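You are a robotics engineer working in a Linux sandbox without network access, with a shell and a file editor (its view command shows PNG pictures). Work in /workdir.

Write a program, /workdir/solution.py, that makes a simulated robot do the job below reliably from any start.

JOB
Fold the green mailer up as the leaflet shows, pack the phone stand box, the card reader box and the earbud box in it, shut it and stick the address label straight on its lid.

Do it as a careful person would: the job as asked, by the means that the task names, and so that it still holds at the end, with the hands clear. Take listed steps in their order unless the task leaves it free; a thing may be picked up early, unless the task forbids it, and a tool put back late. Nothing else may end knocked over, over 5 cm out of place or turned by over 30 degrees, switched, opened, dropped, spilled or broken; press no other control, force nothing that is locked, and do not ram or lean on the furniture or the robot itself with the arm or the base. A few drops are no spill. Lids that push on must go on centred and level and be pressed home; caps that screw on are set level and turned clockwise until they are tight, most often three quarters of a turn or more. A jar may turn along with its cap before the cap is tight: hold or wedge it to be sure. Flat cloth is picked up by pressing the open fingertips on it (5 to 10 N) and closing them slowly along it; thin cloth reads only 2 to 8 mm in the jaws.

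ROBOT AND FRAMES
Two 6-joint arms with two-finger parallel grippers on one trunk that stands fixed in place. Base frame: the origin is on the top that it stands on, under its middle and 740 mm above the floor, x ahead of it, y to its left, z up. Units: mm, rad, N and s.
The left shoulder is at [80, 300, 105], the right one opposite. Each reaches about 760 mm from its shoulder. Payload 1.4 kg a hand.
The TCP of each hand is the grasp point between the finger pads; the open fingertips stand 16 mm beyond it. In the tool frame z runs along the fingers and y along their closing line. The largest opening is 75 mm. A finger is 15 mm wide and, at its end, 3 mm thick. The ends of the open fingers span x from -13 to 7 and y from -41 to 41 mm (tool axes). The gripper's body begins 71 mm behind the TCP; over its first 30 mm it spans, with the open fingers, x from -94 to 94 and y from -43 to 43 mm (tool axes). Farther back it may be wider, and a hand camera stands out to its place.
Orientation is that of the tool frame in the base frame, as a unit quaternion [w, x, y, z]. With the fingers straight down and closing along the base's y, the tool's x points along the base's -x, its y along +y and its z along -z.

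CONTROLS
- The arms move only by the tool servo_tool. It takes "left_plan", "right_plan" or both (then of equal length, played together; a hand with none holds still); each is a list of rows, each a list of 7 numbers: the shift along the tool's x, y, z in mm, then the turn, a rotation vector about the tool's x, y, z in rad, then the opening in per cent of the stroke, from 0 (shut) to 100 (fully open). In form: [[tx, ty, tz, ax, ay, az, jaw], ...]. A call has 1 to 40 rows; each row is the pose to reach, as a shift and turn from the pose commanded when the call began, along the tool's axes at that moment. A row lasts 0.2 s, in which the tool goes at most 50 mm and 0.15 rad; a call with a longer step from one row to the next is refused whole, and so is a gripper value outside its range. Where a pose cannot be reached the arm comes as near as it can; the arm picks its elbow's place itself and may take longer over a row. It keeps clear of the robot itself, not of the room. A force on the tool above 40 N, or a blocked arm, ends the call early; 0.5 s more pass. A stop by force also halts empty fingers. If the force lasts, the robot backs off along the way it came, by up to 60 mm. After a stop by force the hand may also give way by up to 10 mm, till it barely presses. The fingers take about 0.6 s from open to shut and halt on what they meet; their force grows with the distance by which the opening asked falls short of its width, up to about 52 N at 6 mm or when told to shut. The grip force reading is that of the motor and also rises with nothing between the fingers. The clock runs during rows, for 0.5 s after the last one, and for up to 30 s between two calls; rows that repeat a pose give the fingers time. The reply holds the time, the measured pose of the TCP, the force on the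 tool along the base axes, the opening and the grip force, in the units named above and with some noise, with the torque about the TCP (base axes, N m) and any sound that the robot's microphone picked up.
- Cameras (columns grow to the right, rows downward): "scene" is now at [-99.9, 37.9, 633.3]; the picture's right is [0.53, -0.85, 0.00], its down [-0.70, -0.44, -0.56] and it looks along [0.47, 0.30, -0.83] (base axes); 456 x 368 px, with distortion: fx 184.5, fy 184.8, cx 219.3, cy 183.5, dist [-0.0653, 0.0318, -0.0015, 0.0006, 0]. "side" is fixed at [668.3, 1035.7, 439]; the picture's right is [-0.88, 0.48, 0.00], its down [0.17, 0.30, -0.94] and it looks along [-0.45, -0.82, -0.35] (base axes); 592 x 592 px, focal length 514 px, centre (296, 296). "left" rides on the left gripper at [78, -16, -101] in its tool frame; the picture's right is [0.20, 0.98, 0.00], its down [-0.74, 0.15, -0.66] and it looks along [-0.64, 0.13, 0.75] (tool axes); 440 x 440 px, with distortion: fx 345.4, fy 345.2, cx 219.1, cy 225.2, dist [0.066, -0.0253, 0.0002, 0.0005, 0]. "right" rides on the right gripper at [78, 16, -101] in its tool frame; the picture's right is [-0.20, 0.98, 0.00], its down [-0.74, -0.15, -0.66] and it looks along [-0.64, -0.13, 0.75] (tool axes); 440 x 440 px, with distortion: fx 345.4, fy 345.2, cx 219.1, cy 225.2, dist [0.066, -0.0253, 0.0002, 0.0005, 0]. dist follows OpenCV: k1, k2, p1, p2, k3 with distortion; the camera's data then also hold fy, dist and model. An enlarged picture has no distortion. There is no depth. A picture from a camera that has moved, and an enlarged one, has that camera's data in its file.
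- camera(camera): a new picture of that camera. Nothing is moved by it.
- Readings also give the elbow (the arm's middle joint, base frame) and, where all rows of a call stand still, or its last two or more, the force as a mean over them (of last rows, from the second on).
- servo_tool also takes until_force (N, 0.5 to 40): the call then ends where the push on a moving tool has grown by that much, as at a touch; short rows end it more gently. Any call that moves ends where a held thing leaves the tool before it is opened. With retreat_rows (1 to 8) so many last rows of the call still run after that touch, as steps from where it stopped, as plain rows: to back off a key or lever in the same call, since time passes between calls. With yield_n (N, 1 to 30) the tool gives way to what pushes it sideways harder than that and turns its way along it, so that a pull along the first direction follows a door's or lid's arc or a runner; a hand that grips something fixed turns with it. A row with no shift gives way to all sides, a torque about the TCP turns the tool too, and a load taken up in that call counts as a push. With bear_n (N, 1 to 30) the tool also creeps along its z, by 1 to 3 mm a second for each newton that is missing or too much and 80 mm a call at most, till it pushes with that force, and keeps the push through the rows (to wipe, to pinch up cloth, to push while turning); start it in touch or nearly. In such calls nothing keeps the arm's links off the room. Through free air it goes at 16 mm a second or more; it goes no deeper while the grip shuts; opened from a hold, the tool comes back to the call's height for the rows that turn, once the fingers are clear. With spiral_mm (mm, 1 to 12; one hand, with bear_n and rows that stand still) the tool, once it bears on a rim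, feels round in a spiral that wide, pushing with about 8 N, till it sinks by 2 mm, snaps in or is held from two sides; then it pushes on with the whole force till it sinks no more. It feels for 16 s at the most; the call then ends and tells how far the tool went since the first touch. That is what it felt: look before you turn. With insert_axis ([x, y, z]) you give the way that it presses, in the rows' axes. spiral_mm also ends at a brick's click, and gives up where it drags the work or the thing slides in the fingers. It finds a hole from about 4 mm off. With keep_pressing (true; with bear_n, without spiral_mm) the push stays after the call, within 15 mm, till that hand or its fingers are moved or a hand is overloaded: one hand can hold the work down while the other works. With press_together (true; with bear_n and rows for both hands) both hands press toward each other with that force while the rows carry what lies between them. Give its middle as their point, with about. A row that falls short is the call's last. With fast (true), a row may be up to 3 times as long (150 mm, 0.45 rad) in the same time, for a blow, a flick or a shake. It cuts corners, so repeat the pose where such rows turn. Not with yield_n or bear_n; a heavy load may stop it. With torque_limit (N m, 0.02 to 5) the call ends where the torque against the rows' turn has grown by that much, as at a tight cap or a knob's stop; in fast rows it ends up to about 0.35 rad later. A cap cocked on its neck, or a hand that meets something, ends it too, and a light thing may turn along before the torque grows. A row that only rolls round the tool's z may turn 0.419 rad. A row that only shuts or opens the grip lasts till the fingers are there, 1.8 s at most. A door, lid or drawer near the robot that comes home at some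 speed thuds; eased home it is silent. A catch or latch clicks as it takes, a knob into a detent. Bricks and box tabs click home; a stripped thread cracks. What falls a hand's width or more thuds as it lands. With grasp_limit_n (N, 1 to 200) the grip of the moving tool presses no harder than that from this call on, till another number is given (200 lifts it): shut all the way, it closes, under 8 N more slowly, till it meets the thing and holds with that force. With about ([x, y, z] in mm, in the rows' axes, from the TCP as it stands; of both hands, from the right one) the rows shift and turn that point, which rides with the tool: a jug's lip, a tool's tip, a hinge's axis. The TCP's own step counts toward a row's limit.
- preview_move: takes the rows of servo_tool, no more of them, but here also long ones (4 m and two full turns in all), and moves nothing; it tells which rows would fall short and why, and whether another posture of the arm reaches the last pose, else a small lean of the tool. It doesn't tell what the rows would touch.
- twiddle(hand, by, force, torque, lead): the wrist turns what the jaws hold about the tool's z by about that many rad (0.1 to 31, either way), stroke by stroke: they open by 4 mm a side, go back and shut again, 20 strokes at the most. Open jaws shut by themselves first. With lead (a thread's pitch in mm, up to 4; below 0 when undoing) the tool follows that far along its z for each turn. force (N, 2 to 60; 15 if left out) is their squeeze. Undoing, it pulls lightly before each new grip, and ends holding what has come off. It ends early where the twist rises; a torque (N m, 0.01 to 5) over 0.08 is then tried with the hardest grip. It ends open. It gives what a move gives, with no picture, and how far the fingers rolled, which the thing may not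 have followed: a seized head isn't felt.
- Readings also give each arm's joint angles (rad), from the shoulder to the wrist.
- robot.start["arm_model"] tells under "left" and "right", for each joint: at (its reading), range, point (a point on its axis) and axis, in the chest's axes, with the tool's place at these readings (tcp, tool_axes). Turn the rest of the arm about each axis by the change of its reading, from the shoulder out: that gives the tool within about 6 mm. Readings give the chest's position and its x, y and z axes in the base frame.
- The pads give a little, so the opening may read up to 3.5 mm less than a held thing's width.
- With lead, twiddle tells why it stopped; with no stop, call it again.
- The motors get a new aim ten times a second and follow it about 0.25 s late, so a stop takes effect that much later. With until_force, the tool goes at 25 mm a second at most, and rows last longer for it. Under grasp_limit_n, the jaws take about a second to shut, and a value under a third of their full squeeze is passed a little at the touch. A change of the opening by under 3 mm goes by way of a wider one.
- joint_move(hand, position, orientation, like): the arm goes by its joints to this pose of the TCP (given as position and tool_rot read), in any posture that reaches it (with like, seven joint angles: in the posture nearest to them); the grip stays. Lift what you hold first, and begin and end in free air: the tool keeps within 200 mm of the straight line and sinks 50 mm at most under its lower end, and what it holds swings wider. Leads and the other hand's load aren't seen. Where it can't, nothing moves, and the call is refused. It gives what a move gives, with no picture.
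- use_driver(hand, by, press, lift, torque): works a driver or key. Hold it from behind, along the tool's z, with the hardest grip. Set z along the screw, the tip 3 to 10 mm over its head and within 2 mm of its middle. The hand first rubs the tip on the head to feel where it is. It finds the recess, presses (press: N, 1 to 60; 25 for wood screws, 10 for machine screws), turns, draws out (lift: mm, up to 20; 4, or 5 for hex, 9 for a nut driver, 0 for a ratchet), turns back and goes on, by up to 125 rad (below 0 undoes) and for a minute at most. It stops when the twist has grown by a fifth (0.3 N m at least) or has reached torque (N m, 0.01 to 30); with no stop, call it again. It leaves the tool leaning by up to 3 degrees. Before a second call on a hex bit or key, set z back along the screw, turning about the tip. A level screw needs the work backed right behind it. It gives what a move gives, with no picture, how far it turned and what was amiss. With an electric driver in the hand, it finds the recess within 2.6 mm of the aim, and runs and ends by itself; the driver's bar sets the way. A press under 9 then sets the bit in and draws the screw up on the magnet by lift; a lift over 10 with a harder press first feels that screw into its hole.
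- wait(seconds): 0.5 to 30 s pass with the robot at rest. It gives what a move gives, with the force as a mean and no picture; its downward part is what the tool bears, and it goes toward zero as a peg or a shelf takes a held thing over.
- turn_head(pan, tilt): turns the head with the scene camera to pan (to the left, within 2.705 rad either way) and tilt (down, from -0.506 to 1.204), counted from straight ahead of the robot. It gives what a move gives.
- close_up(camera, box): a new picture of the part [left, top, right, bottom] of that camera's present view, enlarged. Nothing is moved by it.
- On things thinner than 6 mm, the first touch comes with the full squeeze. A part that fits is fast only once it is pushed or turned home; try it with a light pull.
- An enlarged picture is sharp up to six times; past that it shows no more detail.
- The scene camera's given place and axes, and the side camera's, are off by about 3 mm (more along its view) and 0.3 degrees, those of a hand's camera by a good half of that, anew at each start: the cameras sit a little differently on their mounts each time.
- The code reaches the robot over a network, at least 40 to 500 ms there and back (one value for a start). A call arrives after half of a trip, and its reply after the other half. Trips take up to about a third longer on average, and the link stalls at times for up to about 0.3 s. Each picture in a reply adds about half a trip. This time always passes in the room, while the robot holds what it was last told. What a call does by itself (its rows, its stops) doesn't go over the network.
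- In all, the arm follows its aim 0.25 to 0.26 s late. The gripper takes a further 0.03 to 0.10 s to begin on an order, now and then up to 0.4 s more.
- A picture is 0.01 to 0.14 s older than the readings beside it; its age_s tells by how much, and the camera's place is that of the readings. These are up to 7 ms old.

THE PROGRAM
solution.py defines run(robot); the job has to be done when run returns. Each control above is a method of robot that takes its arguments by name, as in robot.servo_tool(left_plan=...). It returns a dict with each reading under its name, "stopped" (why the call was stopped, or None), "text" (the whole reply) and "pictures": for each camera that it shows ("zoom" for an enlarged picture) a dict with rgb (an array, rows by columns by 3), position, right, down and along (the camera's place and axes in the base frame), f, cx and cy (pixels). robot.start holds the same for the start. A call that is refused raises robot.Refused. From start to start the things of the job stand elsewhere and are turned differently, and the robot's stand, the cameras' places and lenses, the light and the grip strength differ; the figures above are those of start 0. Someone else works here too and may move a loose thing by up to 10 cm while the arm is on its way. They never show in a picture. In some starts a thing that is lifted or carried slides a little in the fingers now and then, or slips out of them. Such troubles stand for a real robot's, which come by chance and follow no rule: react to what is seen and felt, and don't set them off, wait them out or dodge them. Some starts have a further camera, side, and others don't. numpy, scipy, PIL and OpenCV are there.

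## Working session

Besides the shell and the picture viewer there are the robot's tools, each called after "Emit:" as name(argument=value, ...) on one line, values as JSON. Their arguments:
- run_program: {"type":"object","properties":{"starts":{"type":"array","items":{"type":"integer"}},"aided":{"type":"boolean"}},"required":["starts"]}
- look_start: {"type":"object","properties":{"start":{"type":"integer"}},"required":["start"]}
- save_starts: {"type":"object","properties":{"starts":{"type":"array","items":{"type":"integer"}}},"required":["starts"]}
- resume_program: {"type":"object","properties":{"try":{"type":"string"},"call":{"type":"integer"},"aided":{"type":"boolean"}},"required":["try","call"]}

Start 0 reads:
time_s: 0.0
left_position: [399.5, 297.0, 133.3]
left_tool_rot: [0.003, -0.004, 1.0, -0.004]
left_force: [-1.2, -0.6, -0.9]
left_moment: [-0.03, 0.01, 0.03]
left_gripper_width: 75.0
left_finger_force: 0.0
left_joint angles: [0.003, 0.435, 0.0, 1.26, 1.44, 1.564, 0.012]
left_elbow: [190.8, 301.1, 344.9]
right_position: [399.7, -296.3, 133.3]
right_tool_rot: [0.004, 0.003, 1.0, 0.005]
right_force: [-0.7, -0.3, 0.1]
right_moment: [0.09, -0.02, 0.01]
right_gripper_width: 75.3
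right_finger_force: 0.1
right_joint angles: [0.005, 0.436, 0.0, 1.258, 1.44, 1.562, 0.012]
right_elbow: [190.0, -298.8, 343.7]
chest position: [0.2, -0.1, 105.1]
chest axes: [[1.0, 0.0, 0.0], [0.0, 1.0, 0.0], [0.0, 0.0, 1.0]]
head pan, tilt: [0.562, 0.977]
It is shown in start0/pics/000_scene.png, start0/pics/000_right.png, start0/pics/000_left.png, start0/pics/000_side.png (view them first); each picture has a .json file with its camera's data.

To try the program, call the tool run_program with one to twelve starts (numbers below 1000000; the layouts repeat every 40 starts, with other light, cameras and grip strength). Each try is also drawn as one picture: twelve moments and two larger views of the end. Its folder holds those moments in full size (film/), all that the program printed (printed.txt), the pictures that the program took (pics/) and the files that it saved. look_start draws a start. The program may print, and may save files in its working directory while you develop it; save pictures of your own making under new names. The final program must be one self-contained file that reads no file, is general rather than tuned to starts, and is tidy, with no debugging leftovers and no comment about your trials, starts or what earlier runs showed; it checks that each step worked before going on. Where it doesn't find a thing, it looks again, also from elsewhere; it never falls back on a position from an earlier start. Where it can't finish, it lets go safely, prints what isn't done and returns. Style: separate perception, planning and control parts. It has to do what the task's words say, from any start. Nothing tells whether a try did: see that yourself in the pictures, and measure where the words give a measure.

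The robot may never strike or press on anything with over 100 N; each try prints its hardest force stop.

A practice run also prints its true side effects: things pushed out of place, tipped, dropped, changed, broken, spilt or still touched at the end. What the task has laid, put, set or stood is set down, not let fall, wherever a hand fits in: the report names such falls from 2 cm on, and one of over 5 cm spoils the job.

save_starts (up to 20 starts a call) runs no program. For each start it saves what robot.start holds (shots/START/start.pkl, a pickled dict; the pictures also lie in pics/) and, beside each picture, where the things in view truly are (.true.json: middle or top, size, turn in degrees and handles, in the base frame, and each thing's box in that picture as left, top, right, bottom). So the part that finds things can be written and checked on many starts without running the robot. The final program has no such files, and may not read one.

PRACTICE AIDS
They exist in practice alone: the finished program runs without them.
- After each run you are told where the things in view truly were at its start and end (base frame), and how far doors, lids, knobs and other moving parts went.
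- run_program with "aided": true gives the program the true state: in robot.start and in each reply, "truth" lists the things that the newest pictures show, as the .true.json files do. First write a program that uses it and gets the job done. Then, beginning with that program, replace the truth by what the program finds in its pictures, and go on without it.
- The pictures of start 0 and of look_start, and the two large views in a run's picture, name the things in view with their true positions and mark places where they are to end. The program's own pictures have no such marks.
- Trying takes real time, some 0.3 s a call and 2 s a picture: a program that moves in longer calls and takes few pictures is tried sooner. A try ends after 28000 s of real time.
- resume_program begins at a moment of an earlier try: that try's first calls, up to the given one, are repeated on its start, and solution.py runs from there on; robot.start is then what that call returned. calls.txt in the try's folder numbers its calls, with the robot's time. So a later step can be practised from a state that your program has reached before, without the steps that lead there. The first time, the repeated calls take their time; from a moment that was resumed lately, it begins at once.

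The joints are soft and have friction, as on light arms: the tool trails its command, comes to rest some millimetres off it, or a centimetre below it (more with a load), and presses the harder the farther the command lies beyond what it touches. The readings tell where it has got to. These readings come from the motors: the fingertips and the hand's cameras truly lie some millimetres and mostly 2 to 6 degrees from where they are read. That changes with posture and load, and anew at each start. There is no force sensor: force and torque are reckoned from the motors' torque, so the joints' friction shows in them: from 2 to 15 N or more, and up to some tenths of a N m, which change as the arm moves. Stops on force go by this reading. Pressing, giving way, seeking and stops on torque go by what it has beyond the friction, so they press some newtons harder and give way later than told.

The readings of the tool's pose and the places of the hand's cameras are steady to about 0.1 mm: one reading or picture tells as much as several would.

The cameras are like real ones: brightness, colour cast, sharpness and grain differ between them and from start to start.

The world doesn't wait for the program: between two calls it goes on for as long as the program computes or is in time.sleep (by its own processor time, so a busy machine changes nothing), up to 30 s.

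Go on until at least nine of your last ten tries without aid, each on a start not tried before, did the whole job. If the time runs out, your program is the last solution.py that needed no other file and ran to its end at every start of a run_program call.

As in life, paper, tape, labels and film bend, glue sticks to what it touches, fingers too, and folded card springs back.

```bash
cd /workdir; ls -laR . | head -50; cat start0/pics/*.json; nproc; free -g; python3 -V; pip list 2>/dev/null
```

```text
.:
total 16
drwxr-xr-x  4 agent agent 4096 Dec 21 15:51 .
drwxr-xr-x 22 root  root  4096 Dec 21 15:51 ..
drwxr-xr-x  2 agent agent 4096 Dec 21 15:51 pics
drwxr-xr-x  3 agent agent 4096 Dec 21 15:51 start0

./pics:
total 8
drwxr-xr-x 2 agent agent 4096 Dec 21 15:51 .
drwxr-xr-x 4 agent agent 4096 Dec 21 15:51 ..

./start0:
total 12
drwxr-xr-x 3 agent agent 4096 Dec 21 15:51 .
drwxr-xr-x 4 agent agent 4096 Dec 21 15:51 ..
drwxr-xr-x 2 agent agent 4096 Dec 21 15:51 pics

./start0/pics:
total 1172
drwxr-xr-x 2 agent agent   4096 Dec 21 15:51 .
drwxr-xr-x 3 agent agent   4096 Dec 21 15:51 ..
-rw-r--r-- 1 agent agent    271 Jan  1  1970 000_left.json
-rw-r--r-- 1 agent agent 225001 Jan  1  1970 000_left.png
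-rw-r--r-- 1 agent agent    274 Jan  1  1970 000_right.json
-rw-r--r-- 1 agent agent 189252 Jan  1  1970 000_right.png
-rw-r--r-- 1 agent agent    272 Jan  1  1970 000_scene.json
-rw-r--r-- 1 agent agent 267395 Jan  1  1970 000_scene.png
-rw-r--r-- 1 agent agent    193 Jan  1  1970 000_side.json
-rw-r--r-- 1 agent agent 485566 Jan  1  1970 000_side.png
{"position": [321.2, 281.3, 233.3], "right": [-0.2121, 0.9773, -0.0074], "down": [0.7319, 0.1638, 0.6614], "along": [0.6475, 0.1349, -0.75], "f": 345.4, "cx": 219.1, "cy": 225.2, "fy": 345.2, "dist": [0.066, -0.0253, 0.0002, 0.0005, 0], "model": "radial", "age_s": 0.053}{"position": [321.5, -281.2, 234.6], "right": [0.2088, 0.9779, 0.0114], "down": [0.7327, -0.1641, 0.6605], "along": [0.6477, -0.1295, -0.7508], "f": 345.4, "cx": 219.1, "cy": 225.2, "fy": 345.2, "dist": [0.066, -0.0253, 0.0002, 0.0005, 0], "model": "radial", "age_s": 0.028}{"position": [-99.9, 37.9, 633.3], "right": [0.5328, -0.8463, 0.0], "down": [-0.7017, -0.4418, -0.559], "along": [0.4731, 0.2978, -0.8292], "f": 184.5, "cx": 219.3, "cy": 183.5, "fy": 184.8, "dist": [-0.0653, 0.0318, -0.0015, 0.0006, 0], "model": "radial", "age_s": 0.052}{"position": [668.3, 1035.7, 439.0], "right": [-0.8774, 0.4797, 0.0], "down": [0.1662, 0.304, -0.9381], "along": [-0.45, -0.8231, -0.3464], "f": 514.3, "cx": 296.0, "cy": 296.0, "age_s": 0.119}2
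               total        used        free      shared  buff/cache   available
Mem:               3           0           3           0           0           3
Swap:              0           0           0
Python 3.13.15
```

View /workdir/start0/pics/000_scene.png

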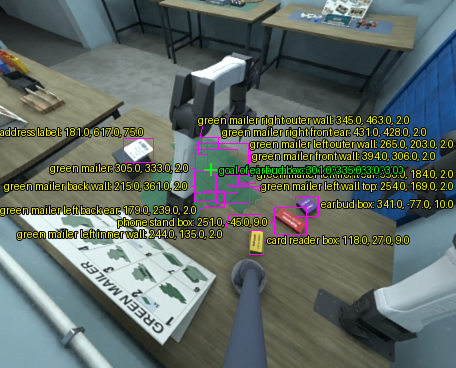

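View /workdir/start0/pics/000_right.png

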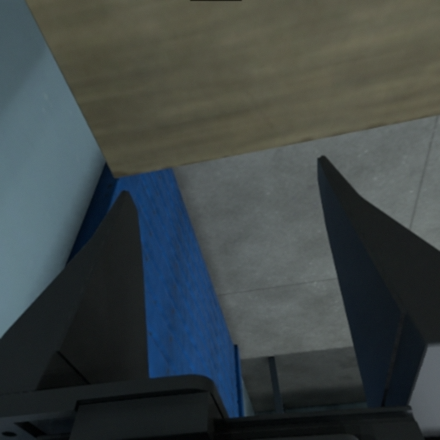

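View /workdir/start0/pics/000_left.png

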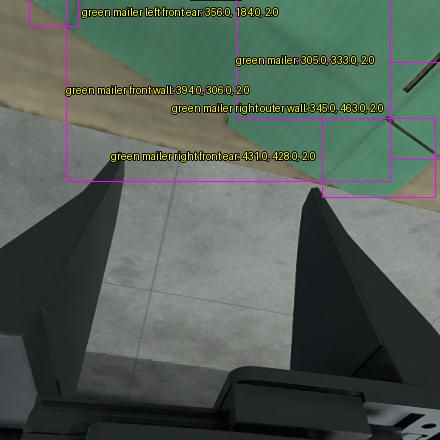

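View /workdir/start0/pics/000_side.png

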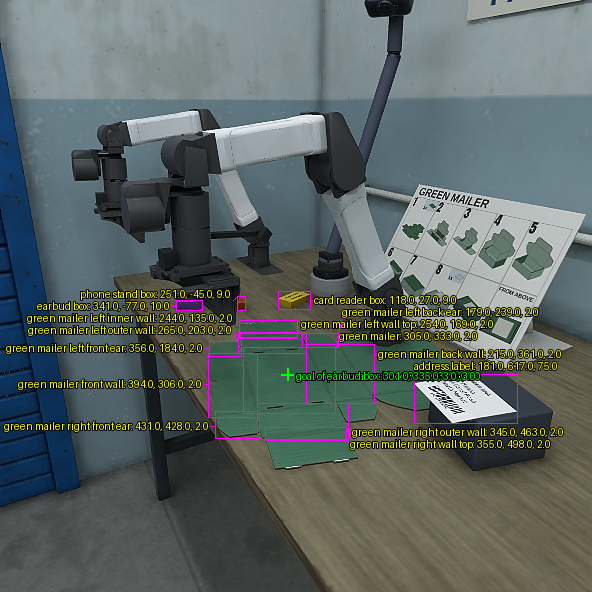

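Emit:
save_starts(starts=[0,1,2,3,4,5,6,7,8,9,10,11,12,13,14,15,16,17,18,19])

```text
shots/0: start.pkl, pics/000_scene.true.json, pics/000_right.true.json, pics/000_left.true.json, pics/000_side.true.json
shots/1: start.pkl, pics/000_scene.true.json, pics/000_right.true.json, pics/000_left.true.json, pics/000_side.true.json
shots/2: start.pkl, pics/000_scene.true.json, pics/000_right.true.json, pics/000_left.true.json, pics/000_side.true.json
shots/3: start.pkl, pics/000_scene.true.json, pics/000_right.true.json, pics/000_left.true.json, pics/000_side.true.json
shots/4: start.pkl, pics/000_scene.true.json, pics/000_right.true.json, pics/000_left.true.json, pics/000_side.true.json
shots/5: start.pkl, pics/000_scene.true.json, pics/000_right.true.json, pics/000_left.true.json, pics/000_side.true.json
shots/6: start.pkl, pics/000_scene.true.json, pics/000_right.true.json, pics/000_left.true.json, pics/000_side.true.json
shots/7: start.pkl, pics/000_scene.true.json, pics/000_right.true.json, pics/000_left.true.json, pics/000_side.true.json
shots/8: start.pkl, pics/000_scene.true.json, pics/000_right.true.json, pics/000_left.true.json, pics/000_side.true.json
shots/9: start.pkl, pics/000_scene.true.json, pics/000_right.true.json, pics/000_left.true.json, pics/000_side.true.json
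shots/10: start.pkl, pics/000_scene.true.json, pics/000_right.true.json, pics/000_left.true.json, pics/000_side.true.json
shots/11: start.pkl, pics/000_scene.true.json, pics/000_right.true.json, pics/000_left.true.json, pics/000_side.true.json
shots/12: start.pkl, pics/000_scene.true.json, pics/000_right.true.json, pics/000_left.true.json, pics/000_side.true.json
shots/13: start.pkl, pics/000_scene.true.json, pics/000_right.true.json, pics/000_left.true.json, pics/000_side.true.json
shots/14: start.pkl, pics/000_scene.true.json, pics/000_right.true.json, pics/000_left.true.json, pics/000_side.true.json
shots/15: start.pkl, pics/000_scene.true.json, pics/000_right.true.json, pics/000_left.true.json, pics/000_side.true.json
shots/16: start.pkl, pics/000_scene.true.json, pics/000_right.true.json, pics/000_left.true.json, pics/000_side.true.json
shots/17: start.pkl, pics/000_scene.true.json, pics/000_right.true.json, pics/000_left.true.json, pics/000_side.true.json
shots/18: start.pkl, pics/000_scene.true.json, pics/000_right.true.json, pics/000_left.true.json, pics/000_side.true.json
shots/19: start.pkl, pics/000_scene.true.json, pics/000_right.true.json, pics/000_left.true.json, pics/000_side.true.json
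```

```bash
cd /workdir; ls shots/0 shots/0/pics; cat shots/0/pics/*scene*.true.json; python3 -c "
import pickle,pprint
d=pickle.load(open('shots/0/start.pkl','rb'))
for k,v in d.items():
    if k!='pictures': print(k, ':', v)
"; python3 -c "import numpy,scipy,cv2,PIL;print(numpy.__version__,scipy.__version__,cv2.__version__,PIL.__version__)"; python3 -c "import mujoco"; python3 -c "import matplotlib"
```

```text
shots/0:
pics
start.pkl

shots/0/pics:
000_left.json
000_left.png
000_left.true.json
000_right.json
000_right.png
000_right.true.json
000_scene.json
000_scene.png
000_scene.true.json
000_side.json
000_side.png
000_side.true.json
{"time_s": 0.0, "things": [{"name": "green mailer", "centre": [305.0, 333.0, 2.0], "size": [206.0, 123.0, 3.0], "yaw": 73.0, "tilt": 0, "foot_top_z": [0.0, 3.0], "box": [195, 149, 237, 192]}, {"name": "phone stand box", "centre": [251.0, -45.0, 9.0], "size": [100.0, 45.0, 17.0], "yaw": 80.0, "tilt": 0, "foot_top_z": [0.0, 17.0], "box": [274, 207, 306, 234]}, {"name": "green mailer inside", "top": [301.0, 335.0, 3.0], "size": [162.0, 96.0], "yaw": 73.0}, {"name": "card reader box", "centre": [118.0, 27.0, 9.0], "size": [70.0, 40.0, 17.0], "yaw": 21.0, "tilt": 0, "foot_top_z": [0.0, 17.0], "box": [249, 230, 263, 254]}, {"name": "earbud box", "centre": [341.0, -77.0, 10.0], "size": [55.0, 55.0, 20.0], "yaw": 153.0, "tilt": 0, "foot_top_z": [0.0, 20.0], "box": [295, 196, 318, 216]}, {"name": "address label", "centre": [181.0, 617.0, 75.0], "size": [100.0, 92.0, 0.0], "yaw": 76.0, "tilt": 0, "foot_top_z": [74.0, 76.0], "box": [123, 138, 153, 162]}, {"name": "green mailer front wall", "centre": [394.0, 306.0, 2.0], "moves": "turns", "axis": [-0.29, -0.96, 0.0], "pivot": [363.0, 315.0, 2.0], "now": 0.0, "shut_open": [90.0, 0.0], "box": [207,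 143, 248, 175]}, {"name": "green mailer left front ear", "centre": [356.0, 184.0, 2.0], "handles": [[346.0, 164.0, 2.0]], "moves": "turns", "axis": [-0.96, 0.29, 0.0], "pivot": [366.0, 210.0, 2.0], "now": -0.0, "shut_open": [90.0, 0.0], "box": [238, 167, 255, 183]}, {"name": "green mailer right front ear", "centre": [431.0, 428.0, 2.0], "handles": [[433.0, 450.0, 2.0]], "moves": "turns", "axis": [0.96, -0.29, 0.0], "pivot": [425.0, 401.0, 2.0], "now": -0.0, "shut_open": [90.0, 0.0], "box": [201, 137, 218, 149]}, {"name": "green mailer left outer wall", "centre": [265.0, 203.0, 2.0], "moves": "turns", "axis": [-0.96, 0.29, 0.0], "pivot": [274.0, 235.0, 2.0], "now": 0.0, "shut_open": [90.0, 0.0], "box": [216, 175, 249, 203]}, {"name": "green mailer right outer wall", "centre": [345.0, 463.0, 2.0], "moves": "turns", "axis": [0.96, -0.29, 0.0], "pivot": [335.0, 432.0, 2.0], "now": 0.0, "shut_open": [90.0, 0.0], "box": [198, 143, 207, 154]}, {"name": "green mailer left wall top", "centre": [254.0, 169.0, 2.0], "moves": "turns", "axis": [-0.96, 0.29, 0.0], "pivot": [255.0, 172.0, 2.0], "now": 0.0, "shut_open": [90.0, 0.0], "box": [227, 185, 249, 203]}, {"name": "green mailer back wall", "centre": [215.0, 361.0, 2.0], "moves": "turns", "axis": [0.29, 0.96, 0.0], "pivot": [246.0, 351.0, 2.0], "now": -0.0, "shut_open": [90.0, 0.0], "box": [194, 171, 215, 201]}, {"name": "green mailer right wall top", "centre": [355.0, 498.0, 2.0], "moves": "turns", "axis": [0.96, -0.29, 0.0], "pivot": [354.0, 494.0, 2.0], "now": 0.0, "shut_open": [90.0, 0.0]}, {"name": "green mailer left inner wall", "centre": [244.0, 135.0, 2.0], "handles": [[237.0, 112.0, 2.0]], "moves": "turns", "axis": [-0.96, 0.29, 0.0], "pivot": [253.0, 166.0, 2.0], "now": 0.0, "shut_open": [90.0, 0.0], "box": [229, 186, 261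, 214]}, {"name": "green mailer left back ear", "centre": [179.0, 239.0, 2.0], "handles": [[176.0, 217.0, 2.0]], "moves": "turns", "axis": [-0.96, 0.29, 0.0], "pivot": [185.0, 266.0, 2.0], "now": 0.0, "shut_open": [90.0, 0.0], "box": [203, 191, 224, 207]}]}stopped : None
text : time_s: 0.0
left_position: [399.5, 297.0, 133.3]
left_tool_rot: [0.003, -0.004, 1.0, -0.004]
left_force: [-1.2, -0.6, -0.9]
left_moment: [-0.03, 0.01, 0.03]
left_gripper_width: 75.0
left_finger_force: 0.0
left_joint angles: [0.003, 0.435, 0.0, 1.26, 1.44, 1.564, 0.012]
left_elbow: [190.8, 301.1, 344.9]
right_position: [399.7, -296.3, 133.3]
right_tool_rot: [0.004, 0.003, 1.0, 0.005]
right_force: [-0.7, -0.3, 0.1]
right_moment: [0.09, -0.02, 0.01]
right_gripper_width: 75.3
right_finger_force: 0.1
right_joint angles: [0.005, 0.436, 0.0, 1.258, 1.44, 1.562, 0.012]
right_elbow: [190.0, -298.8, 343.7]
chest position: [0.2, -0.1, 105.1]
chest axes: [[1.0, 0.0, 0.0], [0.0, 1.0, 0.0], [0.0, 0.0, 1.0]]
head pan, tilt: [0.562, 0.977]
time_s : 0.0
left_position : [399.5, 297.0, 133.3]
left_tool_rot : [0.003, -0.004, 1.0, -0.004]
left_force : [-1.2, -0.6, -0.9]
left_moment : [-0.03, 0.01, 0.03]
left_gripper_width : 75.0
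left_finger_force : 0.0
left_joint angles : [0.003, 0.435, 0.0, 1.26, 1.44, 1.564, 0.012]
left_elbow : [190.8, 301.1, 344.9]
right_position : [399.7, -296.3, 133.3]
right_tool_rot : [0.004, 0.003, 1.0, 0.005]
right_force : [-0.7, -0.3, 0.1]
right_moment : [0.09, -0.02, 0.01]
right_gripper_width : 75.3
right_finger_force : 0.1
right_joint angles : [0.005, 0.436, 0.0, 1.258, 1.44, 1.562, 0.012]
right_elbow : [190.0, -298.8, 343.7]
chest position : [0.2, -0.1, 105.1]
chest axes : [[1.0, 0.0, 0.0], [0.0, 1.0, 0.0], [0.0, 0.0, 1.0]]
head pan, tilt : [0.562, 0.977]
arm_model : {'left': {'at': [0.00367, 0.43459, 0.0, 1.2596, 1.43955, 1.56434, 0.01239], 'range': [[-2.58309, 3.01942], [-1.53589, 2.05949], [0.0, 0.0], [0.03491, 3.05433], [-1.53589, 1.53589], [0.03491, 3.10669], [-2.05949, 2.05949]], 'point': [[60.0, 300.0, -40.9], [80.0, 299.9, 0.0], [80.0, 299.9, 0.0], [191.1, 299.5, 239.5], [441.7, 298.6, 268.9], [481.7, 298.4, 195.2], [442.5, 298.4, 159.6]], 'axis': [[0.0, 0.0, -1.0], [0.0037, 1.0, 0.0], [0.0, 0.0, 0.0], [0.0037, 1.0, 0.0], [0.0037, 1.0, 0.0], [1.0, -0.0037, 0.0079], [-0.0079, 0.0065, 0.9999]], 'slides': [False, False, False, False, False, False, False], 'tcp': [399.5, 297.1, 28.3], 'tool_axes': [[-0.9999, -0.0087, -0.0078], [-0.0087, 0.9999, -0.0065], [0.0079, -0.0065, -0.9999]]}, 'right': {'at': [0.00454, 0.43581, 0.0, 1.25838, 1.4399, 1.5612, 0.01134], 'range': [[-2.58309, 3.01942], [-1.53589, 2.05949], [0.0, 0.0], [0.03491, 3.05433], [-1.53589, 1.53589], [0.03491, 3.10669], [-2.05949, 2.05949]], 'point': [[60.0, -300.0, -40.9], [80.0, -299.9, 0.0], [80.0, -299.9, 0.0], [191.4, -299.4, 239.4], [441.9, -298.2, 268.8], [482.0, -298.1, 195.1], [442.8, -297.9, 159.5]], 'axis': [[0.0, 0.0, 1.0], [-0.0046, 1.0, 0.0], [0.0, 0.0, 0.0], [-0.0046, 1.0, 0.0], [-0.0046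, 1.0, 0.0], [-1.0, -0.0046, -0.0075], [0.0075, 0.0096, -0.9999]], 'slides': [False, False, False, False, False, False, False], 'tcp': [399.8, -296.3, 28.2], 'tool_axes': [[-1.0, 0.0068, -0.0074], [0.0067, 0.9999, 0.0097], [0.0075, 0.0096, -0.9999]]}}
2.3.5 1.16.1 4.12.0 12.3.0Traceback (most recent call last):
  File "<string>", line 1, in <module>
    import matplotlib
ModuleNotFoundError: No module named 'matplotlib'
```

Emit:
save_starts(starts=[20,21,22,23,24,25,26,27,28,29])

```text
shots/20: start.pkl, pics/000_scene.true.json, pics/000_right.true.json, pics/000_left.true.json, pics/000_side.true.json
shots/21: start.pkl, pics/000_scene.true.json, pics/000_right.true.json, pics/000_left.true.json, pics/000_side.true.json
shots/22: start.pkl, pics/000_scene.true.json, pics/000_right.true.json, pics/000_left.true.json, pics/000_side.true.json
shots/23: start.pkl, pics/000_scene.true.json, pics/000_right.true.json, pics/000_left.true.json, pics/000_side.true.json
shots/24: start.pkl, pics/000_scene.true.json, pics/000_right.true.json, pics/000_left.true.json, pics/000_side.true.json
shots/25: start.pkl, pics/000_scene.true.json, pics/000_right.true.json, pics/000_left.true.json, pics/000_side.true.json
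shots/26: start.pkl, pics/000_scene.true.json, pics/000_right.true.json, pics/000_left.true.json, pics/000_side.true.json
shots/27: start.pkl, pics/000_scene.true.json, pics/000_right.true.json, pics/000_left.true.json, pics/000_side.true.json
shots/28: start.pkl, pics/000_scene.true.json, pics/000_right.true.json, pics/000_left.true.json, pics/000_side.true.json
shots/29: start.pkl, pics/000_scene.true.json, pics/000_right.true.json, pics/000_left.true.json, pics/000_side.true.json
```

```bash
cd /workdir; python3 -c "import mujoco; print(mujoco.__version__)"; python3 -c "
import json
for s in ['side','left','right']:
  d=json.load(open('shots/0/pics/000_%s.true.json'%s))
  for t in d['things']: print(s,t)
"
python3 - <<'E'
import pickle,cv2,numpy as np
ims=[]
for s in range(12):
    d=pickle.load(open(f'shots/{s}/start.pkl','rb'))
    print(s,list(d['pictures']),d['head pan, tilt'], d['pictures']['scene']['rgb'].shape,d['pictures']['scene']['f'],d['pictures']['scene']['position'])
    ims.append(d['pictures']['scene']['rgb'][:,:,::-1])
print(d['pictures']['scene'].keys())
cv2.imwrite('m.png',np.vstack([np.hstack(ims[i*4:i*4+4]) for i in range(3)]))
E
```

```text
3.10.0
side {'name': 'green mailer', 'centre': [305.0, 333.0, 2.0], 'size': [206.0, 123.0, 3.0], 'yaw': 73.0, 'tilt': 0, 'foot_top_z': [0.0, 3.0], 'box': [243, 347, 335, 413]}
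side {'name': 'phone stand box', 'centre': [251.0, -45.0, 9.0], 'size': [100.0, 45.0, 17.0], 'yaw': 80.0, 'tilt': 0, 'foot_top_z': [0.0, 17.0], 'box': [237, 296, 245, 310]}
side {'name': 'green mailer inside', 'top': [301.0, 335.0, 3.0], 'size': [162.0, 96.0], 'yaw': 73.0}
side {'name': 'card reader box', 'centre': [118.0, 27.0, 9.0], 'size': [70.0, 40.0, 17.0], 'yaw': 21.0, 'tilt': 0, 'foot_top_z': [0.0, 17.0], 'box': [278, 291, 310, 309]}
side {'name': 'earbud box', 'centre': [341.0, -77.0, 10.0], 'size': [55.0, 55.0, 20.0], 'yaw': 153.0, 'tilt': 0, 'foot_top_z': [0.0, 20.0], 'box': [176, 300, 202, 310]}
side {'name': 'address label', 'centre': [181.0, 617.0, 75.0], 'size': [100.0, 92.0, 0.0], 'yaw': 76.0, 'tilt': 0, 'foot_top_z': [74.0, 76.0], 'box': [414, 374, 517, 423]}
side {'name': 'green mailer front wall', 'centre': [394.0, 306.0, 2.0], 'moves': 'turns', 'axis': [-0.29, -0.96, 0.0], 'pivot': [363.0, 315.0, 2.0], 'now': 0.0, 'shut_open': [90.0, 0.0], 'box': [208, 353, 257, 417]}
side {'name': 'green mailer left front ear', 'centre': [356.0, 184.0, 2.0], 'handles': [[346.0, 164.0, 2.0]], 'moves': 'turns', 'axis': [-0.96, 0.29, 0.0], 'pivot': [366.0, 210.0, 2.0], 'now': -0.0, 'shut_open': [90.0, 0.0], 'box': [209, 341, 241, 356]}
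side {'name': 'green mailer right front ear', 'centre': [431.0, 428.0, 2.0], 'handles': [[433.0, 450.0, 2.0]], 'moves': 'turns', 'axis': [0.96, -0.29, 0.0], 'pivot': [425.0, 401.0, 2.0], 'now': -0.0, 'shut_open': [90.0, 0.0], 'box': [215, 411, 259, 438]}
side {'name': 'green mailer left outer wall', 'centre': [265.0, 203.0, 2.0], 'moves': 'turns', 'axis': [-0.96, 0.29, 0.0], 'pivot': [274.0, 235.0, 2.0], 'now': 0.0, 'shut_open': [90.0, 0.0], 'box': [238, 333, 306, 353]}
side {'name': 'green mailer right outer wall', 'centre': [345.0, 463.0, 2.0], 'moves': 'turns', 'axis': [0.96, -0.29, 0.0], 'pivot': [335.0, 432.0, 2.0], 'now': 0.0, 'shut_open': [90.0, 0.0], 'box': [257, 403, 348, 439]}
side {'name': 'green mailer left wall top', 'centre': [254.0, 169.0, 2.0], 'moves': 'turns', 'axis': [-0.96, 0.29, 0.0], 'pivot': [255.0, 172.0, 2.0], 'now': 0.0, 'shut_open': [90.0, 0.0], 'box': [240, 332, 297, 338]}
side {'name': 'green mailer back wall', 'centre': [215.0, 361.0, 2.0], 'moves': 'turns', 'axis': [0.29, 0.96, 0.0], 'pivot': [246.0, 351.0, 2.0], 'now': -0.0, 'shut_open': [90.0, 0.0], 'box': [306, 344, 374, 403]}
side {'name': 'green mailer right wall top', 'centre': [355.0, 498.0, 2.0], 'moves': 'turns', 'axis': [0.96, -0.29, 0.0], 'pivot': [354.0, 494.0, 2.0], 'now': 0.0, 'shut_open': [90.0, 0.0], 'box': [265, 427, 346, 440]}
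side {'name': 'green mailer left inner wall', 'centre': [244.0, 135.0, 2.0], 'handles': [[237.0, 112.0, 2.0]], 'moves': 'turns', 'axis': [-0.96, 0.29, 0.0], 'pivot': [253.0, 166.0, 2.0], 'now': 0.0, 'shut_open': [90.0, 0.0], 'box': [239, 320, 297, 337]}
side {'name': 'green mailer left back ear', 'centre': [179.0, 239.0, 2.0], 'handles': [[176.0, 217.0, 2.0]], 'moves': 'turns', 'axis': [-0.96, 0.29, 0.0], 'pivot': [185.0, 266.0, 2.0], 'now': 0.0, 'shut_open': [90.0, 0.0], 'box': [302, 333, 338, 347]}
left {'name': 'green mailer', 'centre': [305.0, 333.0, 2.0], 'size': [206.0, 123.0, 3.0], 'yaw': 73.0, 'tilt': 0, 'foot_top_z': [0.0, 3.0], 'box': [236, -3, 448, 118]}
left {'name': 'phone stand box', 'centre': [251.0, -45.0, 9.0], 'size': [100.0, 45.0, 17.0], 'yaw': 80.0, 'tilt': 0, 'foot_top_z': [0.0, 17.0]}
left {'name': 'green mailer inside', 'top': [301.0, 335.0, 3.0], 'size': [162.0, 96.0], 'yaw': 73.0}
left {'name': 'card reader box', 'centre': [118.0, 27.0, 9.0], 'size': [70.0, 40.0, 17.0], 'yaw': 21.0, 'tilt': 0, 'foot_top_z': [0.0, 17.0]}
left {'name': 'earbud box', 'centre': [341.0, -77.0, 10.0], 'size': [55.0, 55.0, 20.0], 'yaw': 153.0, 'tilt': 0, 'foot_top_z': [0.0, 20.0]}
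left {'name': 'address label', 'centre': [181.0, 617.0, 75.0], 'size': [100.0, 92.0, 0.0], 'yaw': 76.0, 'tilt': 0, 'foot_top_z': [74.0, 76.0]}
left {'name': 'green mailer front wall', 'centre': [394.0, 306.0, 2.0], 'moves': 'turns', 'axis': [-0.29, -0.96, 0.0], 'pivot': [363.0, 315.0, 2.0], 'now': 0.0, 'shut_open': [90.0, 0.0], 'box': [66, -2, 390, 181]}
left {'name': 'green mailer left front ear', 'centre': [356.0, 184.0, 2.0], 'handles': [[346.0, 164.0, 2.0]], 'moves': 'turns', 'axis': [-0.96, 0.29, 0.0], 'pivot': [366.0, 210.0, 2.0], 'now': -0.0, 'shut_open': [90.0, 0.0], 'box': [29, -2, 78, 26]}
left {'name': 'green mailer right front ear', 'centre': [431.0, 428.0, 2.0], 'handles': [[433.0, 450.0, 2.0]], 'moves': 'turns', 'axis': [0.96, -0.29, 0.0], 'pivot': [425.0, 401.0, 2.0], 'now': -0.0, 'shut_open': [90.0, 0.0], 'box': [322, 118, 435, 197]}
left {'name': 'green mailer left outer wall', 'centre': [265.0, 203.0, 2.0], 'moves': 'turns', 'axis': [-0.96, 0.29, 0.0], 'pivot': [274.0, 235.0, 2.0], 'now': 0.0, 'shut_open': [90.0, 0.0]}
left {'name': 'green mailer right outer wall', 'centre': [345.0, 463.0, 2.0], 'moves': 'turns', 'axis': [0.96, -0.29, 0.0], 'pivot': [335.0, 432.0, 2.0], 'now': 0.0, 'shut_open': [90.0, 0.0], 'box': [390, 62, 447, 159]}
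left {'name': 'green mailer left wall top', 'centre': [254.0, 169.0, 2.0], 'moves': 'turns', 'axis': [-0.96, 0.29, 0.0], 'pivot': [255.0, 172.0, 2.0], 'now': 0.0, 'shut_open': [90.0, 0.0]}
left {'name': 'green mailer back wall', 'centre': [215.0, 361.0, 2.0], 'moves': 'turns', 'axis': [0.29, 0.96, 0.0], 'pivot': [246.0, 351.0, 2.0], 'now': -0.0, 'shut_open': [90.0, 0.0]}
left {'name': 'green mailer right wall top', 'centre': [355.0, 498.0, 2.0], 'moves': 'turns', 'axis': [0.96, -0.29, 0.0], 'pivot': [354.0, 494.0, 2.0], 'now': 0.0, 'shut_open': [90.0, 0.0]}
left {'name': 'green mailer left inner wall', 'centre': [244.0, 135.0, 2.0], 'handles': [[237.0, 112.0, 2.0]], 'moves': 'turns', 'axis': [-0.96, 0.29, 0.0], 'pivot': [253.0, 166.0, 2.0], 'now': 0.0, 'shut_open': [90.0, 0.0]}
left {'name': 'green mailer left back ear', 'centre': [179.0, 239.0, 2.0], 'handles': [[176.0, 217.0, 2.0]], 'moves': 'turns', 'axis': [-0.96, 0.29, 0.0], 'pivot': [185.0, 266.0, 2.0], 'now': 0.0, 'shut_open': [90.0, 0.0]}
right {'name': 'green mailer', 'centre': [305.0, 333.0, 2.0], 'size': [206.0, 123.0, 3.0], 'yaw': 73.0, 'tilt': 0, 'foot_top_z': [0.0, 3.0]}
right {'name': 'phone stand box', 'centre': [251.0, -45.0, 9.0], 'size': [100.0, 45.0, 17.0], 'yaw': 80.0, 'tilt': 0, 'foot_top_z': [0.0, 17.0]}
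right {'name': 'green mailer inside', 'top': [301.0, 335.0, 3.0], 'size': [162.0, 96.0], 'yaw': 73.0}
right {'name': 'card reader box', 'centre': [118.0, 27.0, 9.0], 'size': [70.0, 40.0, 17.0], 'yaw': 21.0, 'tilt': 0, 'foot_top_z': [0.0, 17.0]}
right {'name': 'earbud box', 'centre': [341.0, -77.0, 10.0], 'size': [55.0, 55.0, 20.0], 'yaw': 153.0, 'tilt': 0, 'foot_top_z': [0.0, 20.0]}
right {'name': 'address label', 'centre': [181.0, 617.0, 75.0], 'size': [100.0, 92.0, 0.0], 'yaw': 76.0, 'tilt': 0, 'foot_top_z': [74.0, 76.0]}
right {'name': 'green mailer front wall', 'centre': [394.0, 306.0, 2.0], 'moves': 'turns', 'axis': [-0.29, -0.96, 0.0], 'pivot': [363.0, 315.0, 2.0], 'now': 0.0, 'shut_open': [90.0, 0.0]}
right {'name': 'green mailer left front ear', 'centre': [356.0, 184.0, 2.0], 'handles': [[346.0, 164.0, 2.0]], 'moves': 'turns', 'axis': [-0.96, 0.29, 0.0], 'pivot': [366.0, 210.0, 2.0], 'now': -0.0, 'shut_open': [90.0, 0.0]}
right {'name': 'green mailer right front ear', 'centre': [431.0, 428.0, 2.0], 'handles': [[433.0, 450.0, 2.0]], 'moves': 'turns', 'axis': [0.96, -0.29, 0.0], 'pivot': [425.0, 401.0, 2.0], 'now': -0.0, 'shut_open': [90.0, 0.0]}
right {'name': 'green mailer left outer wall', 'centre': [265.0, 203.0, 2.0], 'moves': 'turns', 'axis': [-0.96, 0.29, 0.0], 'pivot': [274.0, 235.0, 2.0], 'now': 0.0, 'shut_open': [90.0, 0.0]}
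right {'name': 'green mailer right outer wall', 'centre': [345.0, 463.0, 2.0], 'moves': 'turns', 'axis': [0.96, -0.29, 0.0], 'pivot': [335.0, 432.0, 2.0], 'now': 0.0, 'shut_open': [90.0, 0.0]}
right {'name': 'green mailer left wall top', 'centre': [254.0, 169.0, 2.0], 'moves': 'turns', 'axis': [-0.96, 0.29, 0.0], 'pivot': [255.0, 172.0, 2.0], 'now': 0.0, 'shut_open': [90.0, 0.0]}
right {'name': 'green mailer back wall', 'centre': [215.0, 361.0, 2.0], 'moves': 'turns', 'axis': [0.29, 0.96, 0.0], 'pivot': [246.0, 351.0, 2.0], 'now': -0.0, 'shut_open': [90.0, 0.0]}
right {'name': 'green mailer right wall top', 'centre': [355.0, 498.0, 2.0], 'moves': 'turns', 'axis': [0.96, -0.29, 0.0], 'pivot': [354.0, 494.0, 2.0], 'now': 0.0, 'shut_open': [90.0, 0.0]}
right {'name': 'green mailer left inner wall', 'centre': [244.0, 135.0, 2.0], 'handles': [[237.0, 112.0, 2.0]], 'moves': 'turns', 'axis': [-0.96, 0.29, 0.0], 'pivot': [253.0, 166.0, 2.0], 'now': 0.0, 'shut_open': [90.0, 0.0]}
right {'name': 'green mailer left back ear', 'centre': [179.0, 239.0, 2.0], 'handles': [[176.0, 217.0, 2.0]], 'moves': 'turns', 'axis': [-0.96, 0.29, 0.0], 'pivot': [185.0, 266.0, 2.0], 'now': 0.0, 'shut_open': [90.0, 0.0]}
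0 ['scene', 'right', 'left', 'side'] [0.562, 0.977] (368, 456, 3) 184.5 [-99.9  37.9 633.3]
1 ['scene', 'right', 'left', 'side'] [0.595, 1.201] (368, 456, 3) 189.1 [-113.7   31.3  619.2]
2 ['scene', 'right', 'left', 'side'] [0.553, 1.134] (368, 456, 3) 197.6 [-108.3   32.   623.1]
3 ['scene', 'right', 'left', 'side'] [0.271, 1.126] (368, 456, 3) 239.3 [-100.9   16.4  623.5]
4 ['scene', 'right', 'left', 'side'] [-0.565, 1.005] (368, 456, 3) 196.2 [-101.5  -37.2  631.3]
5 ['scene', 'right', 'left', 'side'] [0.478, 0.918] (368, 456, 3) 226.6 [-93.8  34.3 637.7]
6 ['scene', 'right', 'left', 'side'] [-0.489, 1.089] (368, 456, 3) 236.0 [-103.6  -29.9  625.8]
7 ['scene', 'right', 'left', 'side'] [0.527, 1.114] (368, 456, 3) 204.0 [-106.1   31.4  623.9]
8 ['scene', 'right', 'left', 'side'] [0.48, 0.949] (368, 456, 3) 189.3 [-95.5  33.6 635.3]
9 ['scene', 'right', 'left', 'side'] [0.485, 1.004] (368, 456, 3) 219.1 [-98.5  32.5 631.6]
10 ['scene', 'right', 'left', 'side'] [0.398, 1.129] (368, 456, 3) 221.7 [-103.7   23.7  623.3]
11 ['scene', 'right', 'left', 'side'] [0.707, 0.939] (368, 456, 3) 243.0 [-104.2   47.6  636.2]
dict_keys(['position', 'right', 'down', 'along', 'f', 'cx', 'cy', 'fy', 'dist', 'model', 'age_s', 'rgb'])
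```

View /workdir/m.png

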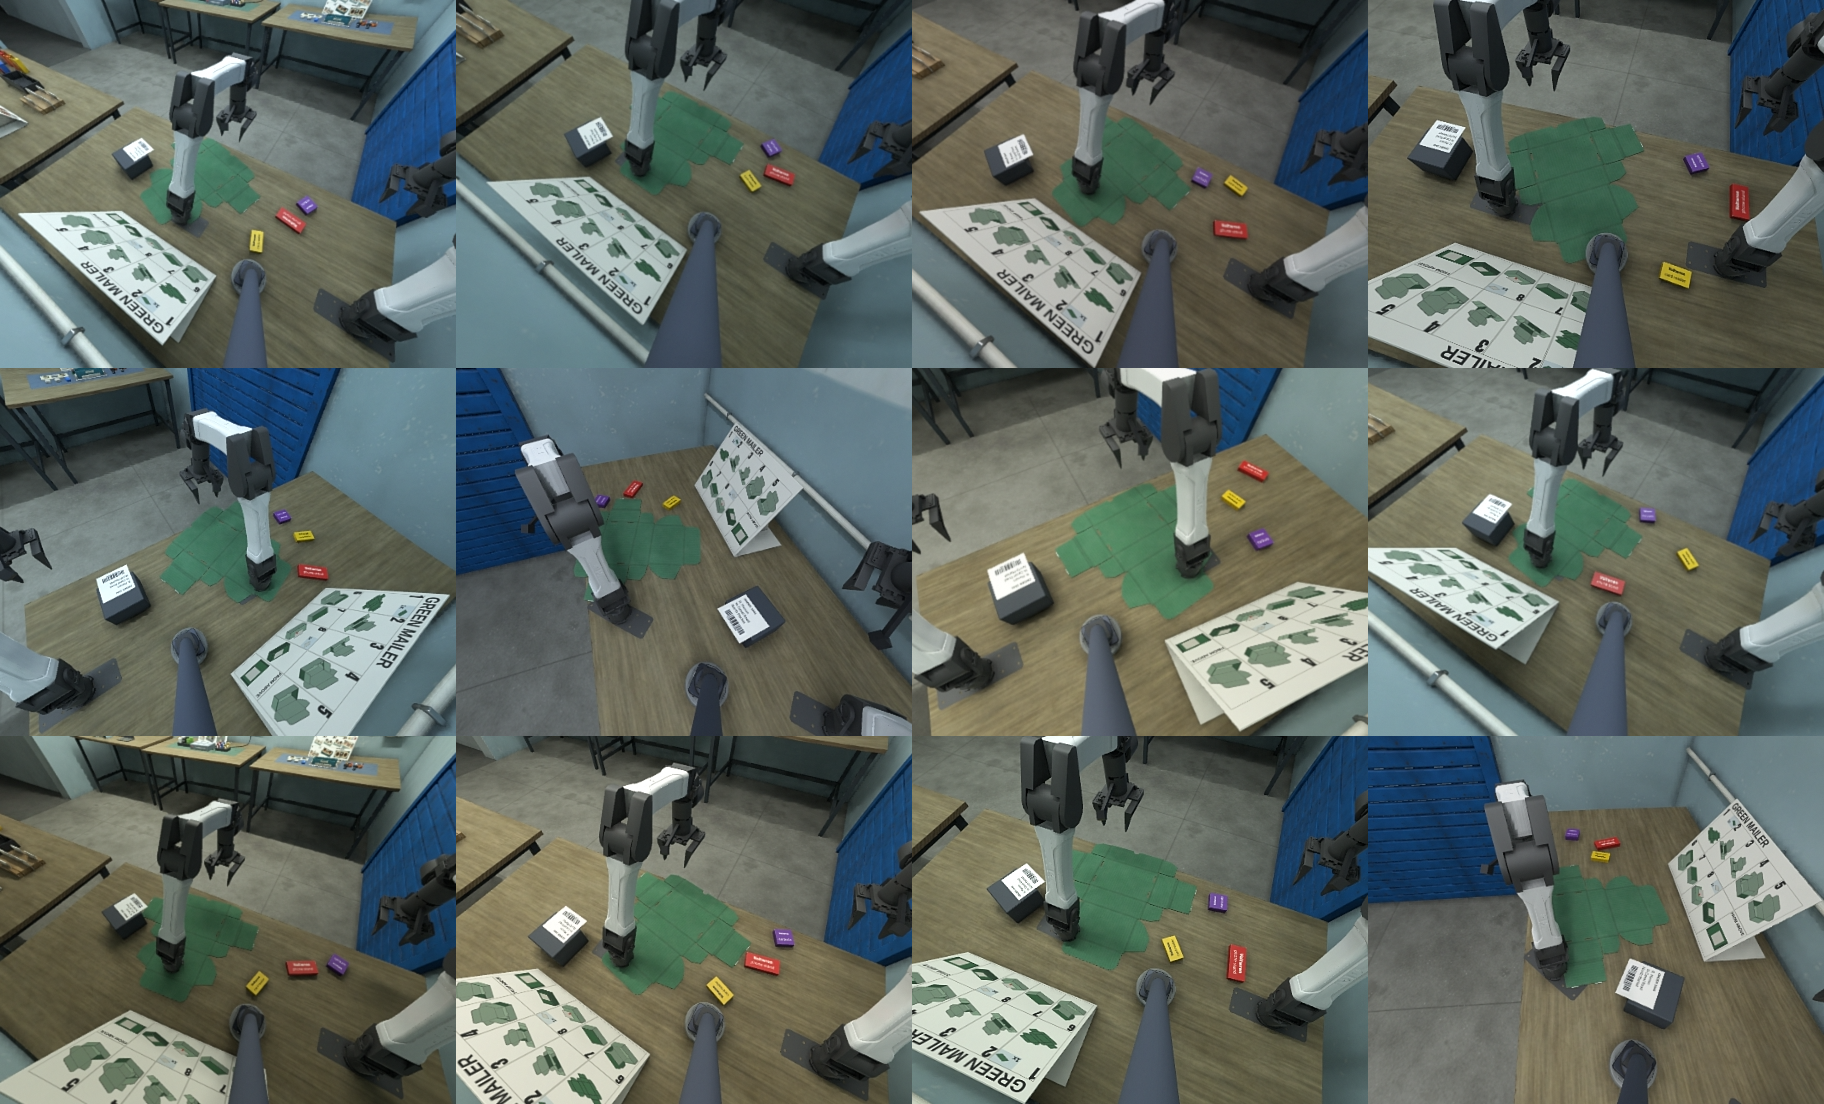

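Emit:
save_starts(starts=[30,31,32,33,34,35,36,37,38,39])

```text
shots/30: start.pkl, pics/000_scene.true.json, pics/000_right.true.json, pics/000_left.true.json, pics/000_side.true.json
shots/31: start.pkl, pics/000_scene.true.json, pics/000_right.true.json, pics/000_left.true.json, pics/000_side.true.json
shots/32: start.pkl, pics/000_scene.true.json, pics/000_right.true.json, pics/000_left.true.json, pics/000_side.true.json
shots/33: start.pkl, pics/000_scene.true.json, pics/000_right.true.json, pics/000_left.true.json, pics/000_side.true.json
shots/34: start.pkl, pics/000_scene.true.json, pics/000_right.true.json, pics/000_left.true.json, pics/000_side.true.json
shots/35: start.pkl, pics/000_scene.true.json, pics/000_right.true.json, pics/000_left.true.json, pics/000_side.true.json
shots/36: start.pkl, pics/000_scene.true.json, pics/000_right.true.json, pics/000_left.true.json, pics/000_side.true.json
shots/37: start.pkl, pics/000_scene.true.json, pics/000_right.true.json, pics/000_left.true.json, pics/000_side.true.json
shots/38: start.pkl, pics/000_scene.true.json, pics/000_right.true.json, pics/000_left.true.json, pics/000_side.true.json
shots/39: start.pkl, pics/000_scene.true.json, pics/000_right.true.json, pics/000_left.true.json, pics/000_side.true.json
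```

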